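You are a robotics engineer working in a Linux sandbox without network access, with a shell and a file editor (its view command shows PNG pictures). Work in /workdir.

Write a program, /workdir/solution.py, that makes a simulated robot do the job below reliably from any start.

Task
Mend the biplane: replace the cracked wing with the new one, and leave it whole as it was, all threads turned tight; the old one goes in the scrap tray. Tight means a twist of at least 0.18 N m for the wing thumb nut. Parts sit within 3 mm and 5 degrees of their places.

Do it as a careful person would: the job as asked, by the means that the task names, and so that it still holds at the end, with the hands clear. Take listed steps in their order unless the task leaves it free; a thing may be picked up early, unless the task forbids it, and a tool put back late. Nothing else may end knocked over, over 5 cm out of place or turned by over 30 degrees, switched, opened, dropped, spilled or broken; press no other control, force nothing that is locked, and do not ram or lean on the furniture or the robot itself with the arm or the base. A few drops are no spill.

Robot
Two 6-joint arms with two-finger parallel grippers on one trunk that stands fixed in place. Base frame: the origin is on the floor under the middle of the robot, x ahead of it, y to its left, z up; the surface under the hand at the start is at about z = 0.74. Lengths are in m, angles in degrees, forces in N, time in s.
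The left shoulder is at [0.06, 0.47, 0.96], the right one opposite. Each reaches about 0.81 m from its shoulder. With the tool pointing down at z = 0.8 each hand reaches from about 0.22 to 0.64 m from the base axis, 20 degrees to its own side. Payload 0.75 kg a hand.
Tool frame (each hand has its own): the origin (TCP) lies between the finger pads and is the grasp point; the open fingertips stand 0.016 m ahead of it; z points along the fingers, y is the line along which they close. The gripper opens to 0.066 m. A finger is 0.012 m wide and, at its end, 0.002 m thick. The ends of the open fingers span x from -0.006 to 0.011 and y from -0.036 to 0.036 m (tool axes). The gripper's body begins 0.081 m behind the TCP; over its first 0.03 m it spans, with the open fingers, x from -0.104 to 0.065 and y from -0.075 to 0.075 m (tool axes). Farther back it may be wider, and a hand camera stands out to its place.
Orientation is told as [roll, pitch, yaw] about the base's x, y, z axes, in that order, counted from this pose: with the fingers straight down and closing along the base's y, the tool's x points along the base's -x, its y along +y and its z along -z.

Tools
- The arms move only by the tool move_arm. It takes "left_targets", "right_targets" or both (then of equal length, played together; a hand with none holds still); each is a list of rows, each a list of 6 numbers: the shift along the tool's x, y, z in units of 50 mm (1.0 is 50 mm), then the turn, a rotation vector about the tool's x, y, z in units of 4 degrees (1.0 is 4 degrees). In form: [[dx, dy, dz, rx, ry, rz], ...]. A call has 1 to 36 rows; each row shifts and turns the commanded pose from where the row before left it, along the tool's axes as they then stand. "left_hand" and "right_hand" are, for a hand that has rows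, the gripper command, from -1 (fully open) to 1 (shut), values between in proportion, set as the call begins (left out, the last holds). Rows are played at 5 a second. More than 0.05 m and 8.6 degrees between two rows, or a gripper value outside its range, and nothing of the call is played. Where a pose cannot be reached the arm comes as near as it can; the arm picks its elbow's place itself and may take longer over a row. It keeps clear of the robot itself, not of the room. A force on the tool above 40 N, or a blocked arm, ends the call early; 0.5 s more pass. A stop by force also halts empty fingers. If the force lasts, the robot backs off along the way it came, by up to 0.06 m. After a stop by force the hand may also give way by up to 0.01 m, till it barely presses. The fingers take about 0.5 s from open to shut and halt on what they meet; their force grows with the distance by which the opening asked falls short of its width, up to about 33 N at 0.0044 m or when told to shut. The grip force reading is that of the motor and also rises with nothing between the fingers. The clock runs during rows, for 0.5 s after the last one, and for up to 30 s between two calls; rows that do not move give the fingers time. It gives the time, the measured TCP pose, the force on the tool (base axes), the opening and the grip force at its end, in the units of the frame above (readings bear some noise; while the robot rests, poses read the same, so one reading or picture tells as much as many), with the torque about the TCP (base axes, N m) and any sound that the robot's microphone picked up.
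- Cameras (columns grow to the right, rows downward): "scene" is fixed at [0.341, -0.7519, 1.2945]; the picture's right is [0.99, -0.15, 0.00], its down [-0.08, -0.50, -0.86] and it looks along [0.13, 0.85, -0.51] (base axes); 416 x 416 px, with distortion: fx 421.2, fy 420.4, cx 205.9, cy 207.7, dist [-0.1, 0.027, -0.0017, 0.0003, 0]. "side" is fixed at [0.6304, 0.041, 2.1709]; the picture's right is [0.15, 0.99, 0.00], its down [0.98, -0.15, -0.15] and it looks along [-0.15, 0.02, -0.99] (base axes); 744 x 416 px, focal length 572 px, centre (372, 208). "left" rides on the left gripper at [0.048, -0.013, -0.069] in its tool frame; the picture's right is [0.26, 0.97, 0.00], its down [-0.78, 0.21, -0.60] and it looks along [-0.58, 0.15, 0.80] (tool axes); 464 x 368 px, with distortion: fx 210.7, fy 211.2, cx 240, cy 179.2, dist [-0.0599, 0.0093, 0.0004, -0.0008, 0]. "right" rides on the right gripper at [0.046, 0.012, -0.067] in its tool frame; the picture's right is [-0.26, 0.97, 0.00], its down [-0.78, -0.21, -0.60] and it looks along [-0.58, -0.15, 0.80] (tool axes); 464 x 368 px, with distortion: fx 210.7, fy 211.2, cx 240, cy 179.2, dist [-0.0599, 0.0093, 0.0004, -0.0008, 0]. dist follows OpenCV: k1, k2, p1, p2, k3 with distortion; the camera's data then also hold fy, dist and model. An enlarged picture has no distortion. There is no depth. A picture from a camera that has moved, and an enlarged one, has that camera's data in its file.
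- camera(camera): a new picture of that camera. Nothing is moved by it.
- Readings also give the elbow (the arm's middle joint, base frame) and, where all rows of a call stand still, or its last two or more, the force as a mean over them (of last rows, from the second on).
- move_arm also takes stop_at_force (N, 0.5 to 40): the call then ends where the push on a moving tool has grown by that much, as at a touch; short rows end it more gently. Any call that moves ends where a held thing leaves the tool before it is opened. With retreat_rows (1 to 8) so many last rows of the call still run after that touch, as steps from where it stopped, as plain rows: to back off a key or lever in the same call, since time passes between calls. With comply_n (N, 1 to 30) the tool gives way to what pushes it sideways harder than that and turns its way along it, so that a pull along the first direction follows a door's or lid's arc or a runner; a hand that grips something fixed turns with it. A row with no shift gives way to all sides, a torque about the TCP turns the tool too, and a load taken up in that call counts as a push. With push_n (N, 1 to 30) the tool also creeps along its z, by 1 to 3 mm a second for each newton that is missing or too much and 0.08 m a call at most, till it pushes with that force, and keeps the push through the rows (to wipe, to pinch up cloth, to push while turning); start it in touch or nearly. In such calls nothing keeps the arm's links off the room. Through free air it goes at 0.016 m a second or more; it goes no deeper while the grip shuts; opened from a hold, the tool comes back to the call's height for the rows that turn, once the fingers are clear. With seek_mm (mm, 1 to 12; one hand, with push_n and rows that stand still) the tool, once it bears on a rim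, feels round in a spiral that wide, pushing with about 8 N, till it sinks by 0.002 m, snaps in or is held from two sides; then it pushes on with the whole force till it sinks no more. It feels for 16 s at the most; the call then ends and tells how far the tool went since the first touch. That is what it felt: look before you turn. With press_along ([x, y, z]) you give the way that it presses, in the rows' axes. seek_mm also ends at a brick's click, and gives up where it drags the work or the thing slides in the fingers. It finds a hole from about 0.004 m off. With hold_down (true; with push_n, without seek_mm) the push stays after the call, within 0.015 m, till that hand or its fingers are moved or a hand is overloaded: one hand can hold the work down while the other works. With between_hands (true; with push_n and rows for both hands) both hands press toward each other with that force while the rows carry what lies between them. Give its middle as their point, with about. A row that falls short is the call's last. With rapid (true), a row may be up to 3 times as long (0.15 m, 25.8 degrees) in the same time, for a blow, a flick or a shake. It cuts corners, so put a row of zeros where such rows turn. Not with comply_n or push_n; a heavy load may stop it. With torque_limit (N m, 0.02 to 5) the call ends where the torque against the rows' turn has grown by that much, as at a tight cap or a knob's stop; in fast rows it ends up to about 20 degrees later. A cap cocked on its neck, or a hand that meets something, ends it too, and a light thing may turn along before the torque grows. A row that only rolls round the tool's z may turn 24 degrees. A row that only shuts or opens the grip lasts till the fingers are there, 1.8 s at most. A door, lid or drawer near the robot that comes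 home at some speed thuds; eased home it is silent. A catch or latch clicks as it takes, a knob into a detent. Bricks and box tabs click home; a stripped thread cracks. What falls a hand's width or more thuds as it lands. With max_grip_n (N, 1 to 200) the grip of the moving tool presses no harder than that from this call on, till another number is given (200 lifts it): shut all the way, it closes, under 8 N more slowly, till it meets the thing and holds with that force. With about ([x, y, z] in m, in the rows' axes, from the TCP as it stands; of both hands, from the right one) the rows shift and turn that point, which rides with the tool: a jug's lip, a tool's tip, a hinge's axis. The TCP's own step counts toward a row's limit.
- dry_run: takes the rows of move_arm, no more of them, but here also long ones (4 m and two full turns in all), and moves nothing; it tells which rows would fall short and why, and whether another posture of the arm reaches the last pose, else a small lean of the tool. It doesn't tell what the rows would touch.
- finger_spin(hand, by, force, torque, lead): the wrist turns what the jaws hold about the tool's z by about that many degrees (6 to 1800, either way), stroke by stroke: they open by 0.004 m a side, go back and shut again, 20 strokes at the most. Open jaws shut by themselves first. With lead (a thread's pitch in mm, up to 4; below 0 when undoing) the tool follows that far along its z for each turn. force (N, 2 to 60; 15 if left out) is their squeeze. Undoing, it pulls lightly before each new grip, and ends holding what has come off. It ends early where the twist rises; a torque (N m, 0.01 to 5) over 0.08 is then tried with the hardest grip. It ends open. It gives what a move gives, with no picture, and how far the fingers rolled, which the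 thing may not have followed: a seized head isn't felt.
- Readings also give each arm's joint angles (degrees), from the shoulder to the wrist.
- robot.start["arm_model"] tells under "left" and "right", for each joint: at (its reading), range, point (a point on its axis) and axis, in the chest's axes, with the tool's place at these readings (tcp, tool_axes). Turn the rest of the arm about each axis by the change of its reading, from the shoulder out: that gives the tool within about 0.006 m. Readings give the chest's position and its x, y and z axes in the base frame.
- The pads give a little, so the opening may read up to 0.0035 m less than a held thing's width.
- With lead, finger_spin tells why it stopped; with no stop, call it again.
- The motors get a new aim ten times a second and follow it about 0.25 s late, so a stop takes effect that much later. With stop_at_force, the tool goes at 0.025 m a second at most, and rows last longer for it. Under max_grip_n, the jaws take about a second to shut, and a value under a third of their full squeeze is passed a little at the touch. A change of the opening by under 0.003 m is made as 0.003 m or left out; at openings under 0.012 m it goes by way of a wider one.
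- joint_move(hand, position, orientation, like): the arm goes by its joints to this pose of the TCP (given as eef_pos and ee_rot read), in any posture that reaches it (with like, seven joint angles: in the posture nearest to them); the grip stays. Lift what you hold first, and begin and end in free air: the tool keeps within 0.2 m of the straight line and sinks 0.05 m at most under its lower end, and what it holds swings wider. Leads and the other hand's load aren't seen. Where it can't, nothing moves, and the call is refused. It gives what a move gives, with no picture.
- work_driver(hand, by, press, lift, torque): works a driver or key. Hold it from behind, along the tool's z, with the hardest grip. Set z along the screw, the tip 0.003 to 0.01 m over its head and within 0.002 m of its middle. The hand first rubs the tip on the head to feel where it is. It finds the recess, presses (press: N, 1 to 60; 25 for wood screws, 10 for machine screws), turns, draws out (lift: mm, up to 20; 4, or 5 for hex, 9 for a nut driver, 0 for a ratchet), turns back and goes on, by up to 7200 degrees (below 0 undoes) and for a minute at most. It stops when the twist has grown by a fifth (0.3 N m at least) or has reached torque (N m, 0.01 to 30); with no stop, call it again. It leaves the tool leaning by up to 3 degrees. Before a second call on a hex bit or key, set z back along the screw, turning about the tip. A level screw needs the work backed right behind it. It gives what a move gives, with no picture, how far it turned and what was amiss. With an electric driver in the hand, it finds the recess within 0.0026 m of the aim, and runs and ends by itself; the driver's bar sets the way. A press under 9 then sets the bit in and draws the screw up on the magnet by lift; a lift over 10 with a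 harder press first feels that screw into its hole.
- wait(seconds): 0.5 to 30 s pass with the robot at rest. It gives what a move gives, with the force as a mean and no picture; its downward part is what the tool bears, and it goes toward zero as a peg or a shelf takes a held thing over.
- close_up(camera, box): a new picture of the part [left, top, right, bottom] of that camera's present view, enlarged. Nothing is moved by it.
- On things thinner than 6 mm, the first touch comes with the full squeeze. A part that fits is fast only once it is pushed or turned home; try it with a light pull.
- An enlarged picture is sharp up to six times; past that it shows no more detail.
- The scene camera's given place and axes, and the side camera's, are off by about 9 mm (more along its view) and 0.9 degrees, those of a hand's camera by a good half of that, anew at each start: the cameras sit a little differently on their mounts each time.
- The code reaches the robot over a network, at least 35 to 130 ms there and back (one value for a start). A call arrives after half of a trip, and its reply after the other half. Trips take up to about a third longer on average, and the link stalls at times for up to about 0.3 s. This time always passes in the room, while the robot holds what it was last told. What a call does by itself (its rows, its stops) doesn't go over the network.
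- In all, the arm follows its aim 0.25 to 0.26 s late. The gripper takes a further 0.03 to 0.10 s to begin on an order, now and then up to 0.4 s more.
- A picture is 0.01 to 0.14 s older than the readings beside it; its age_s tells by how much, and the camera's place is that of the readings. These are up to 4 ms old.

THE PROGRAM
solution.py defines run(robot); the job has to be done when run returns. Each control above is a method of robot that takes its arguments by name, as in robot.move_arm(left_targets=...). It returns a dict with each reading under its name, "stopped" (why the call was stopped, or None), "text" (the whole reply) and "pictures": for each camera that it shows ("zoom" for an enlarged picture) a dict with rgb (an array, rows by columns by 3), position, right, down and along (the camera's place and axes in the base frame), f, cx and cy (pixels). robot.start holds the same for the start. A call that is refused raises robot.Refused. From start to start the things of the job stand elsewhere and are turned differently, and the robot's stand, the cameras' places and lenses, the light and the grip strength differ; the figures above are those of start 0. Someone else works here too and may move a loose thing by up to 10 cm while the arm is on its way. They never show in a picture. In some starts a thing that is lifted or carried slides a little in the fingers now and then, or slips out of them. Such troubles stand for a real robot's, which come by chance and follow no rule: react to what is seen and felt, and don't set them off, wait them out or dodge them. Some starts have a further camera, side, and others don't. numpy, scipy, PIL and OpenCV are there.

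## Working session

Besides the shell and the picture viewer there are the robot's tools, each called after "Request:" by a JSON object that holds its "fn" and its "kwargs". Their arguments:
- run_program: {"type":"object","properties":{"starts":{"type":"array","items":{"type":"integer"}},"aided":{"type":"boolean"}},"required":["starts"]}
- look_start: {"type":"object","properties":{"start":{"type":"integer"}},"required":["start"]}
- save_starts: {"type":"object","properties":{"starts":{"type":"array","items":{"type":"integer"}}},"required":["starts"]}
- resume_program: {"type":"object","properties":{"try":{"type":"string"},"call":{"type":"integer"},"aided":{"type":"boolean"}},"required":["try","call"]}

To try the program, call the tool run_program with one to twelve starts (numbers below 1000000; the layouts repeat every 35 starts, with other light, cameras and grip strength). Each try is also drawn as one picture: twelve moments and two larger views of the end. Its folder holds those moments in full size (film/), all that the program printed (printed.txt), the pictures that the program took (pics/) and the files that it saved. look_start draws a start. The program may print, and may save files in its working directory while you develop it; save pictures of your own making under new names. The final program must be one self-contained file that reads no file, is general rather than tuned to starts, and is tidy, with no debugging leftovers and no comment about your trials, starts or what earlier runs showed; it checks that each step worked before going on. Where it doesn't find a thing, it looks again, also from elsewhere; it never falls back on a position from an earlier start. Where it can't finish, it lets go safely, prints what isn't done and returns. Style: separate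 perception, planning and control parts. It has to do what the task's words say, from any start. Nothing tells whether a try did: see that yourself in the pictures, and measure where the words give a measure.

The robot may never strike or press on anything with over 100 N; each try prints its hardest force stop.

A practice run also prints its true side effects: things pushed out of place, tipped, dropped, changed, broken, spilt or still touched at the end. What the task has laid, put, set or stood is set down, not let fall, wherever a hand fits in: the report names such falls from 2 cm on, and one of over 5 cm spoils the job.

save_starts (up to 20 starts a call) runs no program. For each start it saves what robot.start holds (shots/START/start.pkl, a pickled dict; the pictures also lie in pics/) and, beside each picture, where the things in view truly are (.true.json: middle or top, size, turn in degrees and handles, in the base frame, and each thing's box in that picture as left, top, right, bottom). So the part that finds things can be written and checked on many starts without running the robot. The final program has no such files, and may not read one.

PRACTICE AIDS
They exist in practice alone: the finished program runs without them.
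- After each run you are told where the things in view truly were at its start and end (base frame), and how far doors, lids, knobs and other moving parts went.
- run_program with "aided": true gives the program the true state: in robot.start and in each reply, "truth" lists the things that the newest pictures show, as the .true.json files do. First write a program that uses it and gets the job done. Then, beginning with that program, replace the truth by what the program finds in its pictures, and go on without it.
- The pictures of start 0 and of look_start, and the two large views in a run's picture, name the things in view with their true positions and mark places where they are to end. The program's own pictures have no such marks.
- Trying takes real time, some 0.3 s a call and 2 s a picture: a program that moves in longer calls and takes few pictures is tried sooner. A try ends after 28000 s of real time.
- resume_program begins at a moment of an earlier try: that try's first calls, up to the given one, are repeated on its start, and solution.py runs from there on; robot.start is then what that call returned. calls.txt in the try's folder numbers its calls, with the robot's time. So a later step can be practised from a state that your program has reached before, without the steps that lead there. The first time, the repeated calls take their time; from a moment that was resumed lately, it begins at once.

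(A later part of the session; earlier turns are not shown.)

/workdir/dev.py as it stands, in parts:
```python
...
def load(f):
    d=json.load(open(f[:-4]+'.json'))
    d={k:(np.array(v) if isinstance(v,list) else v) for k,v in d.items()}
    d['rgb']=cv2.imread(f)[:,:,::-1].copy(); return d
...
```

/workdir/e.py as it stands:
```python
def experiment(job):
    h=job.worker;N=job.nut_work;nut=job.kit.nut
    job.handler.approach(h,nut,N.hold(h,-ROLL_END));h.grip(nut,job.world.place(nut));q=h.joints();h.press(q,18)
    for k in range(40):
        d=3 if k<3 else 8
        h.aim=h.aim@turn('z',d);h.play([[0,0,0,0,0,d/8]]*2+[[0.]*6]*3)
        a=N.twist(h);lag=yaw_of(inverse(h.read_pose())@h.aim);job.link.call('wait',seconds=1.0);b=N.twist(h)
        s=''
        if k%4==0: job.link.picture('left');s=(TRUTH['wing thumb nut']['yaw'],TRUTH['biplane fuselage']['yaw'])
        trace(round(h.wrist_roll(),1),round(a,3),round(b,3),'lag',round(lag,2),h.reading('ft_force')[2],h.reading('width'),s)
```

```bash
cd /workdir && tail -4 runs/020_start4/out.txt | cut -c1-140; head -14 runs/021_start4/out.txt | cut -c1-140; python3 - <<'E'
import pickle
for run,a,b in(('020',385,390),('020',417,422),('021',432,439)):
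  st,L=pickle.load(open(f'runs/{run}_start4/log.pkl','rb'))
  for n,name,k,r,rd in L:
    if a<=n<=b:
      kk={x:((len(v),round(sum(a[5] for a in v)*4,1)) if x.endswith('targets') else v) for x,v in k.items()}
      print(n,name,kk,rd['time'],rd['left_eef_pos'],rd['left_joint angles'][6],rd['left_torque'],rd['left_width'])
E
```

```text
421 move left [372.68 126.48 902.67] [ 1.17 -0.85  3.49  0.02 -0.04 -1.07] [-0.4, -0.3, -1.2]
421 ===== 10 put the plane back in its place t 626.1
422 move left [ 371.5   127.33 1070.  ] [-0.57 -0.08 -0.58 -0.17 -0.25 -0.99] [-2.2, 1.6, -1.4]
423 move left [ 300.1  469.9 1070. ] [ 6.26  1.01 -0.18  0.35  0.56 -1.42] [-1.9, 1.4, -1.7]
422 move left [371.02 131.46 930.  ] [ 2.31 -2.88  3.39 -0.88 -0.55 -4.38] [1.9, -1.9, -2.1]
423 move left [370.91 124.56 930.  ] [-1.11 -2.42  2.   -0.64 -0.36 -4.47] [0.8, 0.6, -1.4]
424 update upper wing 185 0.96 [-0.84 -2.54 -0.12 -0.05 -0.07  0.1 ] 35.5
424 update upper wing 185 0.96 [-0.84 -2.54 -0.12 -0.05 -0.07  0.1 ] 0.2
424 no sight biplane 45 0.0
425 move left [371.13 127.17 890.5 ] [ 0.68 -2.18  2.08 -0.51 -0.6  -4.14] [-2.7, 2.3, -1.8]
426 update upper wing 146 0.93 [-0.81  0.09 -0.1   0.05  0.06  0.02] 4.1
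426 no sight biplane 41 0.0
427 move left [371.56 127.28 865.5 ] [ 0.19 -2.4   1.35 -0.39 -0.17 -3.94] [-0.8, 0.7, -0.6]
428 move left [371.56 127.28 865.5 ] [-0.58 -1.28 -0.17 -0.25 -0.01 -4.24] [2.5, -2.4, -0.9]
429 move left [371.56 127.28 865.5 ] [-0.68 -1.18  0.32 -0.16  0.04 -4.14] [3.6, -4.7, 0.3]
430 move left [371.56 127.28 865.5 ] [-0.58 -1.18  0.22 -0.16  0.04 -4.14] [4.3, -4.4, -0.7]
431 move left [371.56 127.28 865.5 ] [-0.58 -1.28  0.22 -0.16  0.04 -4.14] [4.5, -5.2, -1.1]
432 move left [371.56 127.28 865.5 ] [-0.58 -1.28  0.22 -0.16  0.04 -4.14] [4.4, -4.0, 0.2]
385 move_arm {'left_targets': (1, 0.0), 'left_hand': 1.0} 582.9 [0.3763, 0.137, 0.8647] 161.1 [-0.07, -0.1, -0.02] 0.0265
386 move_arm {'left_targets': (3, 0.1)} 584.1 [0.3766, 0.1372, 0.8646] 161.1 [0.11, 0.37, -0.04] 0.0265
387 move_arm {'left_targets': (36, 178.9), 'torque_limit': 0.12} 595.8 [0.3767, 0.1367, 0.8639] 0.3 [-0.21, -0.18, -0.2] 0.0265
388 move_arm {'left_targets': (3, 0.0)} 597.0 [0.3768, 0.1369, 0.8639] 0.9 [0.04, 0.28, -0.09] 0.0265
389 move_arm {'left_targets': (1, 1.5)} 597.8 [0.3768, 0.137, 0.8639] 0.7 [-0.12, -0.11, 0.15] 0.0265
390 move_arm {'left_targets': (1, 1.5)} 598.8 [0.3767, 0.137, 0.8635] -0.3 [-0.02, 0.18, 0.14] 0.0265
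417 move_arm {'left_targets': (1, 1.5)} 621.5 [0.3763, 0.138, 0.8615] -40.2 [-0.07, 0.31, 0.22] 0.0266
418 move_arm {'left_targets': (1, 1.5)} 622.3 [0.3763, 0.138, 0.8615] -41.8 [-0.19, 0.11, 0.27] 0.0266
419 move_arm {'left_targets': (3, -3.0)} 623.6 [0.3762, 0.1378, 0.8615] -41.8 [-0.07, -0.05, -0.19] 0.0266
420 move_arm {'left_targets': (1, 0.0), 'left_hand': -1.0} 624.6 [0.3772, 0.1383, 0.8619] -41.0 [-0.09, -0.18, -0.05] 0.0657
421 move_arm {'left_targets': (4, -0.9)} 626.1 [0.3761, 0.1391, 0.8984] -39.9 [-0.05, -0.08, 0.01] 0.0657
422 move_arm {'left_targets': (8, -1.3)} 628.4 [0.377, 0.1389, 1.0698] -39.1 [0.12, 0.06, -0.01] 0.0657
432 move_arm {'left_targets': (3, -0.0)} 643.2 [0.3768, 0.1402, 0.8645] 166.1 [0.1, 0.05, -0.03] 0.0657
433 move_arm {'left_targets': (3, -0.0)} 644.5 [0.3768, 0.1403, 0.8645] 166.1 [0.1, 0.04, 0.03] 0.0657
434 move_arm {'left_targets': (1, 0.0), 'left_hand': 1.0} 645.7 [0.3762, 0.1404, 0.8648] 166.1 [0.23, 0.09, 0.01] 0.0269
435 move_arm {'left_targets': (3, -4.1)} 647.0 [0.3761, 0.1409, 0.8643] 169.2 [0.11, 0.11, -0.1] 0.0269
436 move_arm {'left_targets': (5, 3.0)} 648.6 [0.3758, 0.141, 0.8638] 168.4 [0.09, 0.13, 0.24] 0.0269
437 wait {'seconds': 1.0} 650.2 [0.3758, 0.141, 0.8638] 168.3 [0.07, 0.12, 0.22] 0.0269
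438 camera {'camera': 'left'} 650.2 [0.3758, 0.141, 0.8638] 168.3 [0.07, 0.12, 0.22] 0.0269
439 move_arm {'left_targets': (5, 3.0)} 652.0 [0.3758, 0.1415, 0.863] 165.4 [-0.28, -0.26, 0.21] 0.0269
```

```bash
cd /workdir && printf 'def experiment(job):\n    job.run()\n' > e.py; : > blob.txt; sh build.sh; wc -l src/*.py; ls; cat src/a_geometry.py src/b_kit.py
```

```text
   92 src/a_geometry.py
  229 src/b_kit.py
  154 src/c_vision.py
   90 src/d_map.py
  104 src/e_chart.py
  144 src/f_eyes.py
   67 src/g_arm.py
  249 src/h_hand.py
  119 src/i_plan.py
   84 src/j_scout.py
  133 src/k_work.py
  129 src/l_nut.py
   31 src/m_scrap.py
  135 src/n_job.py
   55 src/z_dev.py
 1815 total
an.py
blob.py
blob.txt
build.sh
dev.py
e.py
kin.py
last.sh
lg.py
mont.py
old
pics
runs
shots
solution.py
src
start0
sum.sh
t1.py
t10.py
t11.py
t12.py
t13.py
t14.py
t15.py
t16.py
t17.py
t18.py
t19.py
t2.py
t20.py
t21.py
t22.py
t23.py
t3.py
t4.py
t5.py
t6.py
t7.py
t8.py
t9.py
tmp
vis0.py
xlib.py
import cv2
import numpy as np
from scipy.ndimage import map_coordinates
from scipy.spatial import ConvexHull
from scipy.spatial.transform import Rotation

# =============================================================================
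# Geometry helpers. Poses are 4x4 matrices, lengths metres, yaws degrees.
# =============================================================================

MM = 0.001
TOOL_DOWN = np.diag([-1.0, 1.0, -1.0])


def pose(rotation=None, position=(0.0, 0.0, 0.0)):
    matrix = np.eye(4)
    matrix[:3, 3] = position
    if rotation is not None:
        matrix[:3, :3] = rotation
    return matrix


def shift(x=0.0, y=0.0, z=0.0):
    return pose(None, (x, y, z))


def turn(axis, degrees):
    return pose(Rotation.from_euler(axis, degrees, degrees=True).as_matrix())


def flat(x, y, z, yaw):
    """A level pose."""
    return shift(x, y, z) @ turn("z", yaw)


def down(x, y, z, yaw, lean=0.0):
    """A pose of the tool that points down, leaning about the line along which the fingers close."""
    return flat(x, y, z, yaw) @ turn("y", lean) @ pose(TOOL_DOWN)


def inverse(matrix):
    rotation = matrix[:3, :3].T
    return pose(rotation, -rotation @ matrix[:3, 3])


def apply(matrix, points):
    return np.asarray(points, float) @ matrix[:3, :3].T + matrix[:3, 3]


def from_vector(vector):
    """The pose of a shift and a rotation vector."""
    return pose(cv2.Rodrigues(np.array(vector[3:], float))[0], vector[:3])


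def to_vector(matrix):
    return np.r_[matrix[:3, 3], Rotation.from_matrix(matrix[:3, :3]).as_rotvec()]


def difference(goal, now):
    """Shift and rotation vector from one pose to another, in base axes."""
    return np.r_[goal[:3, 3] - now[:3, 3], Rotation.from_matrix(goal[:3, :3] @ now[:3, :3].T).as_rotvec()]


def orthonormal(matrix):
    u, _, v = np.linalg.svd(matrix)
    return u @ v


def yaw_of(matrix):
    return bearing(matrix[:2, 0])


def tilt_of(matrix):
    return float(np.degrees(np.arccos(np.clip(abs(matrix[2, 2]), 0.0, 1.0))))


def at_height(matrix, z):
    return shift(z=z - matrix[2, 3]) @ matrix


def bearing(vector):
    return float(np.degrees(np.arctan2(vector[1], vector[0])))


def wrap(degrees, period=360.0):
    return (degrees + period / 2) % period - period / 2


def norm(vector):
    return float(np.linalg.norm(vector))


# =============================================================================
# The kit: shapes of the things, in millimetres. A part's origin is the middle
# of the hole in its top face, with x along the wings' span and y to the tail.
# =============================================================================

TABLE = 0.74

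# Weights of red, green and blue under which an edge shows best.
YELLOW, RED, BLUE = (0.4, 0.4, -0.8), (0.7, -0.9, 0.2), (-0.6, 0.0, 0.6)
SILVER, ORANGE, GREY = (-0.3, 0.0, 1.0), (1.0, -0.5, -0.5), (0.45, 0.35, 0.2)


def segment(a, b, side, colour, step=2.0, trim=0.8):
    """Samples of a straight edge: point, tangent, the side on which the colour is stronger, the colour."""
    a, b = np.array(a, float), np.array(b, float)
    length = norm(b - a)
    tangent = (b - a) / length
    count = max(1, round((length - 2 * trim) / step))
    along = trim + (np.arange(count) + 0.5) / count * (length - 2 * trim)
    side = np.array(side, float) - tangent * (tangent @ side)
    return [np.r_[(a + tangent * d) * MM, tangent, side / norm(side), colour] for d in along]


def arc(radius, z, degrees, outward, colour):
    """Samples of a level circle about the origin."""
    return [np.r_[radius * c * MM, radius * s * MM, z * MM, -s, c, 0, outward * c, outward * s, 0, colour]
            for c, s in zip(np.cos(np.radians(degrees)), np.sin(np.radians(degrees)))]


def hole_edges(radius, colour, z=0.0):
    return arc(radius, z, np.arange(0, 360, 20), 1, colour)


def rounded(half_x, half_y, radius):
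    """The corners of a rounded rectangle, counter-clockwise."""
    corners = []
    for quarter, (a, b) in enumerate(((1, 1), (-1, 1), (-1, -1), (1, -1))):
        for angle in np.radians(90 * quarter + np.array([0, 30, 60, 90])):
            corners.append((a * (half_x - radius) + radius * np.cos(angle), b * (half_y - radius) + radius * np.sin(angle)))
    return np.array(corners)


def block(x, y, z):
    """The corners, in metres, of a box with these three ranges."""
    return np.array([(a, b, c) for a in x for b in y for c in z]) * MM


def outline_edges(outline, colour, step, z=0.0):
    """Samples of each side of a level, counter-clockwise polygon."""
    return [segment((*a, z), (*b, z), (a[1] - b[1], b[0] - a[0], 0), colour, step, 0.4)
            for a, b in zip(outline, np.roll(outline, -1, 0))]


def prism(outline, height):
    return np.array([(x, y, z) for x, y in outline for z in (0, -height)]) * MM


class Shape:
    """What a thing looks like: a level patch of its paint, the convex solids that it fills, and its edges."""

    def __init__(self, paint, patch, solids, samples=(), symmetry=180.0, patch_height=0.0):
        self.paint, self.patch, self.patch_height = paint, patch * MM, patch_height * MM
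        self.solids, self.samples, self.symmetry = solids, np.array(samples), symmetry

    def edges(self, eye):
        """The edges that show from this point."""
        return self.samples

    def fine_yaws(self):
        """The turns to try round a good guess; a near-round thing may have any."""
        return np.arange(-15, 15, 3) if self.symmetry < 90 else (0, -1.5, 1.5, -3, 3)


def wing_shape(half_span, strutted, cracked_at=np.inf):
    edges = hole_edges(3.3, YELLOW)
    for a in (1, -1):
        for b in (1, -1):
            edges += segment((0, b * 23, 0), (a * (half_span - 22), b * 23, 0), (0, -b, 0), YELLOW, step=3)
            middle = np.array([a * (half_span - 15), b * 8, 0])
            tip = [middle + 15 * np.array([a * np.cos(t), b * np.sin(t), 0]) for t in np.radians([0, 30, 60])]
            for p, q in zip(tip, tip[1:]):
                edges += segment(p, q, middle - p, YELLOW)
            if not strutted:
                edges += segment((a * (62 + b * 3.4), -12.4, 0), (a * (62 + b * 3.4), 12.4, 0), (a * b, 0, 0), YELLOW)
                edges += segment((a * 58.6, b * 12.4, 0), (a * 65.4, b * 12.4, 0), (0, b, 0), YELLOW)
        edges += segment((a * half_span, -8, 0), (a * half_span, 8, 0), (-a, 0, 0), YELLOW)
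        for inset, side in ((22.35, -a), (13.5, a)):
            x = a * (half_span - inset)
            edges += segment((x, -20.5, 0), (x, 20.5, 0), (side, 0, 0), YELLOW)
    solids = [block((-half_span, half_span), (-23, 23), (-6, 0))]
    solids += [block((x - 3, x + 3), (-12, 12), (-48, -6)) for x in (-62, 62) if strutted]
    return Shape("yellow", rounded(half_span, 23, 15), solids, [edge for edge in edges if edge[0] < cracked_at * MM],
                 symmetry=360.0 if np.isfinite(cracked_at) else 180.0)


def nut_shape():
    angles = np.radians(np.arange(0, 360, 30))
    knob = 14.05 * np.c_[np.cos(angles), np.sin(angles)]
    edges = sum(outline_edges(knob, YELLOW, 1.6), hole_edges(3.15, YELLOW))
    return Shape("yellow", knob, [prism(knob, 9)], edges, symmetry=30.0)


def tray_shape():
    rim = rounded(135, 60, 14)
    return Shape("orange", rim, [], sum(outline_edges(rim, ORANGE, 6), []))


class Cabin(Shape):
    """A block with a rounded top edge, known by its silhouette."""

    FILLET = 1.7 * MM

    def __init__(self):
        outline = rounded(12.1, 22.65, 4.1)
        super().__init__("red", outline, [prism(outline, 36)], hole_edges(3.0, RED, z=-1.6))
        self.tops, self.feet = (outline_edges(outline, RED, 1.5, z) for z in (0, -36))
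        self.corners = [segment((*p, 0), (*p, -36), (*-p, 0), RED, 3, 3) for p in outline]

    def edges(self, eye):
        facing = [(eye - side[0][:3]) @ side[0][6:9] < 0 for side in self.tops]
        tops, others = [], list(self.samples)
        for k, faces_eye in enumerate(facing):
            tops += [] if faces_eye else self.tops[k]
            others += (self.feet[k] if faces_eye else []) + (self.corners[k] if faces_eye != facing[k - 1] else [])
        tops = np.array(tops)
        outward = np.cross(tops[:, 3:6], eye - tops[:, :3])
        tops[:, :3] += self.FILLET * (tops[:, 6:9] - (0, 0, 1) + outward / np.linalg.norm(outward, axis=1)[:, None])
        return np.vstack([tops, others])


class Fuselage(Shape):
    """The origin is at the foot of the stud, on the floor of the notch that takes the lower wing."""

    def __init__(self):
        tailplane = np.array([(43, 112), (43, 127), (-43, 127), (-43, 112), (-9, 100), (9, 100)])
        solids = [block((-9, 9), (-56, -23.5), (-10, 21.8)), block((-9, 9), (23.5, 98), (-10, 21.8)),
                  block((-9, 9), (105, 132), (10, 50)), block((-3, 3), (-3, 3), (0, 59)),
                  block((-36, 36), (-65, -57), (5, 25)), block((-55, 55), (-51, 100), (-58, -46))]
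        super().__init__("yellow", tailplane, solids, symmetry=360.0, patch_height=17.6)
        self.flanks = {}
        for s in (1, -1):
            x, tops = s * 8.9, ((-50, -26), (26, 92))
            near, far = segment((x, -21, 0), (x, 21, 0), (0, 0, -1), BLUE), []
            for front, back in tops:
                near += segment((x, front, 21.8), (x, back, 21.8), (s, 0, -1), BLUE)
                far += segment((x, front, 21.8), (x, back, 21.8), (s, 0, 0), GREY, step=4)
            for y in (-23.5, 23.5):
                near += segment((x, y, 3), (x, y, 20), (0, y, 0), BLUE, step=1.5)
            tail = segment((s * 24, 127.2, 17.6), (s * 38, 127.2, 17.6), (0, -1, 0), YELLOW, step=1.5)
            tail += segment((s * 16, 102.7, 17.6), (s * 37, 110.5, 17.6), (0, 1, 0), YELLOW)
            tail += segment((s * 43.5, 113, 17.6), (s * 43.5, 121, 17.6), (-s, 0, 0), YELLOW)
            self.flanks[s] = near, far, tail

    def edges(self, eye):
        edges = []
        for s, (near, far, tail) in self.flanks.items():
            edges += tail + (near if s * eye[0] > 20 * MM else far if s * eye[0] < 9 * MM else [])
        toward, fan = bearing(eye), np.linspace(-75, 75, 9)
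        edges += arc(3, 49, toward + fan, -1, SILVER) + arc(3, 57.8, toward + 180 + fan, -1, SILVER)
        for angle in np.radians([toward - 90, toward + 90]):
            rim = 3 * np.array([np.cos(angle), np.sin(angle), 0])
            edges += segment(rim + (0, 0, 49), rim + (0, 0, 57), -rim, SILVER, step=1.0)
        return np.array(edges)


class Fingers:
    """The fingers at an opening, in the tool's frame."""

    LINES = (((8.52, 2.51, 15.0), (13.19, 12.45, -8.0), (1, 0.3, 0.3), 2.0),
             ((8.0, 0.05, 16.06), (-1.0, -0.1, 15.9), (0, -1, 0.3), 1.0),
             ((-2.47, 0.19, 13.0), (-21.63, 5.55, -40.0), (-0.5, -1, 0.3), 3.0))
    CORNERS = ((8.5, 0, 16), (8.5, 2.5, 16), (-2, 0, 16), (-2, 2.5, 16), (20, 26, -40), (20, 60, -50),
               (-30, 7, -62), (-30, 60, -62), (-22, 5, -40))

    def __init__(self, opening):
        self.samples, self.solids = [], []
        gap = np.array([0, opening / MM / 2, 0])
        for mirror in np.array([(1, 1, 1), (1, -1, 1)]):
            self.solids.append((self.CORNERS + gap) * mirror * MM)
            for a, b, side, step in self.LINES:
                self.samples += segment((a + gap) * mirror, (b + gap) * mirror, side * mirror, GREY, step, 0.5)

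    def edges(self, eye):
        return np.array(self.samples)


class Thing:
    """A thing of the job, with the height of its origin and the thing, if any, on which it is mounted."""

    def __init__(self, name, shape, level):
        self.name, self.shape, self.level, self.carrier = name, shape, level, None


class Part(Thing):
    """A thing that goes on the stud, with its top at `seat` above the table and a hole `bore` long.

    It is held across `width`, with the TCP `aside` from its hole and `rise` above its top.
    """

    def __init__(self, name, shape, seat, height, bore, width, aside, rise):
        super().__init__(name, shape, TABLE + seat * MM)
        self.seat = self.level
        self.height, self.bore, self.width, self.aside, self.rise = np.array([height, bore, width, aside, rise]) * MM


STUD_TIP, NOTCH_FLOOR, FUSELAGE_TOP = TABLE + 0.117, TABLE + 0.058, TABLE + 0.080
REST_TOP, TRAY_RIM, TRAY_FLOOR = TABLE + 0.014, TABLE + 0.022, TABLE + 0.004


class Kit:
    def __init__(self):
        self.plane = Thing("biplane", Fuselage(), NOTCH_FLOOR)
        self.tray = Thing("scrap tray", tray_shape(), TRAY_RIM)
        self.old_wing = Part("cracked wing", wing_shape(100, False, cracked_at=38), 64, 6, 6, 46, 28, 7)
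        self.new_wing = Part("new wing", wing_shape(100, False), 64, 6, 6, 46, 28, 7)
        self.cabin = Part("cabin", Cabin(), 100, 36, 36, 45, 3, 1)
        self.upper_wing = Part("upper wing", wing_shape(112, True), 106, 48, 6, 46, 24, 6)
        self.nut = Part("thumb nut", nut_shape(), 119, 13, 13, 28, 0, 6.5)
        self.parts = [self.old_wing, self.new_wing, self.cabin, self.upper_wing, self.nut]
        self.things = [self.plane, self.tray] + self.parts
        self.new_wing.level = REST_TOP + self.new_wing.height
        for part in (self.old_wing, self.cabin, self.upper_wing, self.nut):
            part.carrier = self.plane

    def mounted(self):
        """The parts on the plane, from the bottom up."""
        return [part for part in self.parts if part.carrier is self.plane]
```

```bash
cd /workdir && cat src/g_arm.py src/h_hand.py
```

```text
# =============================================================================
# Control: kinematics and motion of one hand
# =============================================================================

JOINTS = [0, 1, 3, 4, 5, 6]
STRAIGHT_ELBOW = np.radians(14.0)


class Kinematics:
    """Forward and inverse kinematics of one arm, from the model that the robot gives."""

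    def __init__(self, start, side):
        model = start["arm_model"][side]
        chest = pose(orthonormal(np.array(start["chest axes"], float).T), start["chest position"])
        self.at = np.radians(model["at"])[JOINTS]
        self.limits = np.radians(model["range"])[JOINTS]
        self.points = apply(chest, np.array(model["point"])[JOINTS])
        axes = np.array(model["axis"])[JOINTS] @ chest[:3, :3].T
        self.axes = axes / np.linalg.norm(axes, axis=1)[:, None]
        self.tool = chest @ pose(orthonormal(np.array(model["tool_axes"]).T), model["tcp"])
        self.shoulder = self.points[1]
        self.roll_sign = np.sign(self.axes[5] @ self.tool[:3, 2])
        self.hand_length = norm(self.tool[:3, 3] - self.points[4])

    def forward(self, joints, with_jacobian=False):
        chain, axes, points = np.eye(4), [], []
        for axis, point, angle in zip(self.axes, self.points, joints - self.at):
            axes.append(chain[:3, :3] @ axis)
            points.append(apply(chain, point))
            rotation = cv2.Rodrigues(axis * angle)[0]
            chain = chain @ pose(rotation, point - rotation @ point)
        tool = chain @ self.tool
        if not with_jacobian:
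            return tool
        return tool, np.vstack([np.cross(axes, tool[:3, 3] - np.array(points)).T, np.transpose(axes)])

    def inverse(self, goal, seed):
        joints = np.array(seed, float)
        for _ in range(40):
            tool, jacobian = self.forward(joints, True)
            error = difference(goal, tool)
            if abs(error).max() < 2e-6:
                break
            step = np.linalg.solve(jacobian.T @ jacobian + 1e-6 * np.eye(6), jacobian.T @ error)
            joints += step * min(1.0, 0.4 / abs(step).max())
            joints[2] = max(joints[2], STRAIGHT_ELBOW)
        return joints

    def posture(self, goal):
        """The elbow-up joint angles for a pose, with the wrist bent its usual way."""
        wrist = goal[:3, 3] - self.hand_length * goal[:3, 2] - self.shoulder
        base = np.arctan2(wrist[1], wrist[0]) * np.sign(self.axes[0, 2])
        seed = np.r_[base, np.radians([25.0, 80.0, 0.0, 75.0, 0.0])]
        tool = self.forward(seed)
        seed[5] = np.radians(yaw_of(inverse(tool) @ goal)) * self.roll_sign
        joints = self.inverse(goal, seed)
        joints[3:] = wrap(joints[3:], 2 * np.pi)
        if joints[4] < 0:
            joints[3:] = wrap(joints[3:] * (1, -1, 1) + (np.pi, 0, np.pi), 2 * np.pi)
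        return self.inverse(goal, joints)

    def allows(self, joints, margin=0.0):
        slack = np.radians(1.0 + margin)
        inside = (joints > self.limits[:, 0] + slack).all() and (joints < self.limits[:, 1] - slack).all()
        return bool(inside and joints[2] > STRAIGHT_ELBOW + 4 * slack)


class Setback(Exception):
    """A step did not work."""


class Dropped(Setback):
    """A part has left the fingers."""


class Link:
    """The connection to the robot; keeps the newest readings."""

    def __init__(self, robot):
        self.robot, self.start, self.readings = robot, robot.start, robot.start

    def call(self, name, **arguments):
        try:
            reply = getattr(self.robot, name)(**arguments)
        except self.robot.Refused as refusal:
            raise Setback(f"the robot refused {name}: {refusal}")
        if "left_eef_pos" in reply:
            self.readings = reply
        return reply

    def picture(self, camera):
        return View(self.call("camera", camera=camera)["pictures"][camera])


ROW_SHIFT, ROW_TURN = 0.049, np.radians(8.5)
OPEN = 0.066

# How far each joint trails its aim: by friction when it turns, and under the arm's weight.
FRICTION = np.radians([0.16, 0.8, 0.43, 0.2, 0.17, 0.16])
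SAG = np.radians([0.0, -0.5, 0.1, 0.0, -0.17, 0.0])
JOINT_STIFFNESS = 220.0
TAP = np.array([0.0025, 0.0025, 0.006])


class Hand:
    """Moves one tool to true poses, through the errors of its readings and the friction of its joints."""

    def __init__(self, link, world, side):
        self.link, self.world, self.side = link, world, side
        self.arm = Kinematics(link.start, side)
        self.sign = np.sign(self.arm.shoulder[1])
        self.aim = self.read_pose()
        self.sag = SAG.copy()
        self.load, self.load_pose = None, None
        self._joints = (None, None)
        view = View(link.start["pictures"][side])
        self.mount = find_mount(view, self.reading("width"), inverse(self.aim) @ view.given)

    def reading(self, name):
        return self.link.readings[f"{self.side}_{name}"]

    def read_pose(self):
        rotation = Rotation.from_euler("xyz", self.reading("ee_rot"), degrees=True).as_matrix()
        return pose(rotation @ TOOL_DOWN, self.reading("eef_pos"))

    def joints(self):
        if self._joints[0] is not self.link.readings:
            seed = np.radians(self.reading("joint angles"))[JOINTS]
            self._joints = (self.link.readings, self.arm.inverse(self.read_pose(), seed))
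        return self._joints[1]

    def pose(self, errors=None, joints=None):
        """Where the tool truly is, as far as is known."""
        errors = self.world.arm_errors(self.side) if errors is None else errors
        joints = self.joints() if joints is None else joints
        return self.arm.forward(joints + errors[:6]) @ from_vector(errors[6:])

    def wrist_roll(self, goal=None):
        """How far the wrist is rolled about the tool's z, now or at a pose."""
        joints = self.joints() if goal is None else self.joints_for(goal)
        return float(np.degrees(joints[5]) * self.arm.roll_sign)

    def miss(self, goal):
        return difference(goal, self.pose())

    def joints_for(self, goal):
        """The joint readings at which the tool truly has this pose."""
        errors = self.world.arm_errors(self.side)
        return self.arm.posture(goal @ inverse(from_vector(errors[6:]))) - errors[:6]

    def reaches(self, goal, margin=0.0):
        joints = self.joints_for(goal)
        return norm(difference(goal, self.pose(joints=joints))) < 1e-3 and self.arm.allows(joints, margin)

    def radius(self, point):
        return norm((point - self.arm.shoulder)[:2])

    def outward(self, point):
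        """The level direction from the shoulder to a point."""
        return turn("z", bearing(point - self.arm.shoulder))[:3, 0]

    def within_reach(self, goal):
        """The pose, drawn toward the shoulder as far as it takes to reach it."""
        for distance in np.arange(0.0, 0.3, 0.01):
            nearer = shift(*-distance * self.outward(goal[:3, 3])) @ goal
            if self.reaches(nearer, margin=0.5):
                return nearer
        return goal

    def rows(self, aims):
        rows = []
        for aim in aims:
            start, step = self.aim, to_vector(inverse(self.aim) @ aim)
            parts = int(max(norm(step[:3]) / ROW_SHIFT, norm(step[3:]) / ROW_TURN)) + 1
            for k in range(1, parts + 1):
                following = start @ from_vector(step * k / parts)
                row = to_vector(inverse(self.aim) @ following)
                rows.append([float(v) for v in np.r_[row[:3] / 0.05, np.degrees(row[3:]) / 4]])
                self.aim = following
        return rows

    def play(self, rows, **options):
        """Play rows; tells whether they ran to their end."""
        for first in range(0, len(rows), 36):
            try:
                reply = self.link.call("move_arm", **{f"{self.side}_targets": rows[first:first + 36]}, **options)
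            except Setback:
                self.aim = self.command(self.joints())
                raise
            cut_short = bool(reply["stopped"]) or "out of reach" in reply["text"]
            if cut_short:
                trace("CUT", reply["stopped"], extra(reply))  #DEV
                self.aim = self.command(self.joints())
            if self.load and self.reading("width") < self.load.width - 8 * MM:
                raise Dropped(f"the {self.load.name} slipped out of the fingers")
            if cut_short:
                return False
        return True

    def command(self, joints, directions=0.0):
        """The aim that brings the joints to these angles when they turn in these directions."""
        return self.arm.forward(joints + self.sag + FRICTION * directions)

    def path(self, target, step):
        """Joint angles along a straight line of the tool."""
        start = self.joints()
        ends = [self.arm.forward(joints)[:3, 3] for joints in (start, target)]
        turns = [self.arm.forward(start + (target - start) * t) for t in np.linspace(0, 1, 5)]
        angle = sum(norm(difference(a, b)[3:]) for a, b in zip(turns, turns[1:]))
        count = int(max(norm(ends[1] - ends[0]) / step, angle / np.radians(7.5))) + 1
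        path = []
        for t in np.arange(count + 1) / count:
            blend = start + (target - start) * t
            path.append(self.arm.inverse(pose(self.arm.forward(blend)[:3, :3], ends[0] * (1 - t) + ends[1] * t), blend))
        return path

    def move(self, goal, step=0.03, free=True):
        """Go straight to a pose. A move that is not `free` may end against something."""
        if not self.reaches(goal):
            raise Setback(f"the {self.side} hand does not reach {goal[:3, 3].round(3)}")
        path = self.path(self.joints_for(goal), step)
        directions = [np.clip((b - a) * (len(path) - 1) / np.radians(0.15), -1, 1) for a, b in zip(path, path[1:])]
        aims = [self.command(joints, way) for joints, way in zip(path[1:], directions)]
        complete = self.play(self.rows(aims + [aims[-1], self.command(path[-1])]))
        trace("move", self.side, goal[:3, 3] * 1000, self.miss(goal) * S6, self.reading("ft_force"))  #DEV
        if not complete or norm(self.miss(goal)[:3]) > 0.02:
            raise Setback(f"the {self.side} hand was held up on its way")
        if free:
            moved = abs(path[-1] - path[0]) > np.radians(1.0)
            self.sag += 0.3 * moved * np.clip(path[-1] - self.joints(), -0.01, 0.01)
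            self.sag = np.clip(self.sag, SAG - np.radians(0.7), SAG + np.radians(0.7))

    def rise(self, height):
        if self.pose()[2, 3] < height - 0.01:
            self.move(self.within_reach(at_height(self.pose(), height)))

    def travel(self, goal, height):
        """Go to a pose, or as near as the arm reaches, by way of this height unless it is close by."""
        way = self.miss(goal)
        if norm(way[:2]) + 0.1 * norm(way[3:]) > 0.025:
            self.rise(height)
            if goal[2, 3] < height - 0.01:
                self.move(self.within_reach(at_height(goal, height)), step=0.045)
        self.move(self.within_reach(goal))

    def servo(self, goal, tolerance=0.4 * MM, rise=1.5 * MM, twist=0.8, tries=14):
        """Tap the arm through its joints' friction till the tool is at the goal; tells whether it got there."""
        axes = turn("z", bearing(goal[:3, 3] - self.arm.shoulder))[:3, :3]
        limits = np.array([tolerance, tolerance, rise])
        strength, before = np.ones(3), None
        for count in range(tries):
            miss = self.miss(goal)
            error = miss[:3] @ axes
            off = abs(error) > limits
            twisted = abs(miss[3:]).max() > np.radians(twist)
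            if not off.any() and not twisted:
                trace("servo", count, miss * S6)  #DEV
                return True
            if twisted or (abs(error) > limits + (2 * MM, 2 * MM, MM)).any():
                self.move(goal, free=False)
                before = None
                continue
            if before is not None:
                progress = (before - error) * np.sign(before) / np.maximum(abs(before), 1e-6)
                change = np.where(progress < 0.3, 1.25, np.where(progress > 1.5, 0.75, 1.0))
                strength *= np.where(abs(before) > limits, change, 1.0)
            tap = off * np.sign(error) * np.minimum((TAP + 1.5 * abs(error)) * strength, 3 * TAP)
            centre = self.command(self.joints())
            self.play(self.rows([shift(*(axes @ tap)) @ centre, centre]))
            before = error
        trace("servo FAILED", self.miss(goal) * S6)  #DEV
        return False

    def before_dip(self, goal, depth):
        """The pose from which a dip of this depth ends at the goal."""
        joints = self.joints_for(goal)
        joints[1] += depth / self.arm.forward(joints, True)[1][2, 1]
        return self.pose(joints=joints)

    def dip(self, depth):
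        """Sink by the shoulder alone, which keeps the tool from straying sideways; it gives way to what it meets."""
        joints = self.joints()
        shoulder = np.eye(6)[1]
        angle = -depth / self.arm.forward(joints, True)[1][2, 1]
        aims = [self.command(joints + shoulder * angle * t, shoulder * np.sign(angle)) for t in (0.0, 0.25, 0.5, 0.75, 1.0, 1.0)]
        self.play(self.rows(aims))

    def press(self, joints, force):
        """Lean straight down with about this force, from the posture of these joint angles."""
        _, jacobian = self.arm.forward(joints, True)
        lean = -jacobian[2] * force / JOINT_STIFFNESS * (0, 1, 1, 0, 0, 0)
        start = self.arm.inverse(self.aim, joints)
        self.play(self.rows([self.arm.forward(start + (joints + self.sag + lean - start) * t) for t in (1 / 3, 2 / 3, 1)]))

    def roll(self, degrees, rate=23.5, **options):
        """Turn the tool about its own axis, by `rate` degrees a row; tells whether it turned all the way."""
        count = int(abs(degrees) / rate) + 1
        self.aim = self.aim @ turn("z", degrees)
        return self.play([[0.0, 0.0, 0.0, 0.0, 0.0, degrees / count / 4]] * count, **options)

    def grip(self, part, place):
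        """Shut the fingers on a part that has this pose."""
        self.set_grip(0.0)
        if abs(self.reading("width") - part.width) > 4 * MM:
            self.set_grip(OPEN)
            raise Setback(f"the fingers did not close on the {part.name}")
        self.load, self.load_pose = part, inverse(self.pose()) @ place

    def let_go(self, width=OPEN):
        self.load = None
        self.set_grip(width)

    def set_grip(self, width):
        self.play([[0.0] * 6], **{f"{self.side}_hand": float(np.clip(1 - 2 * width / OPEN, -1, 1))})
```

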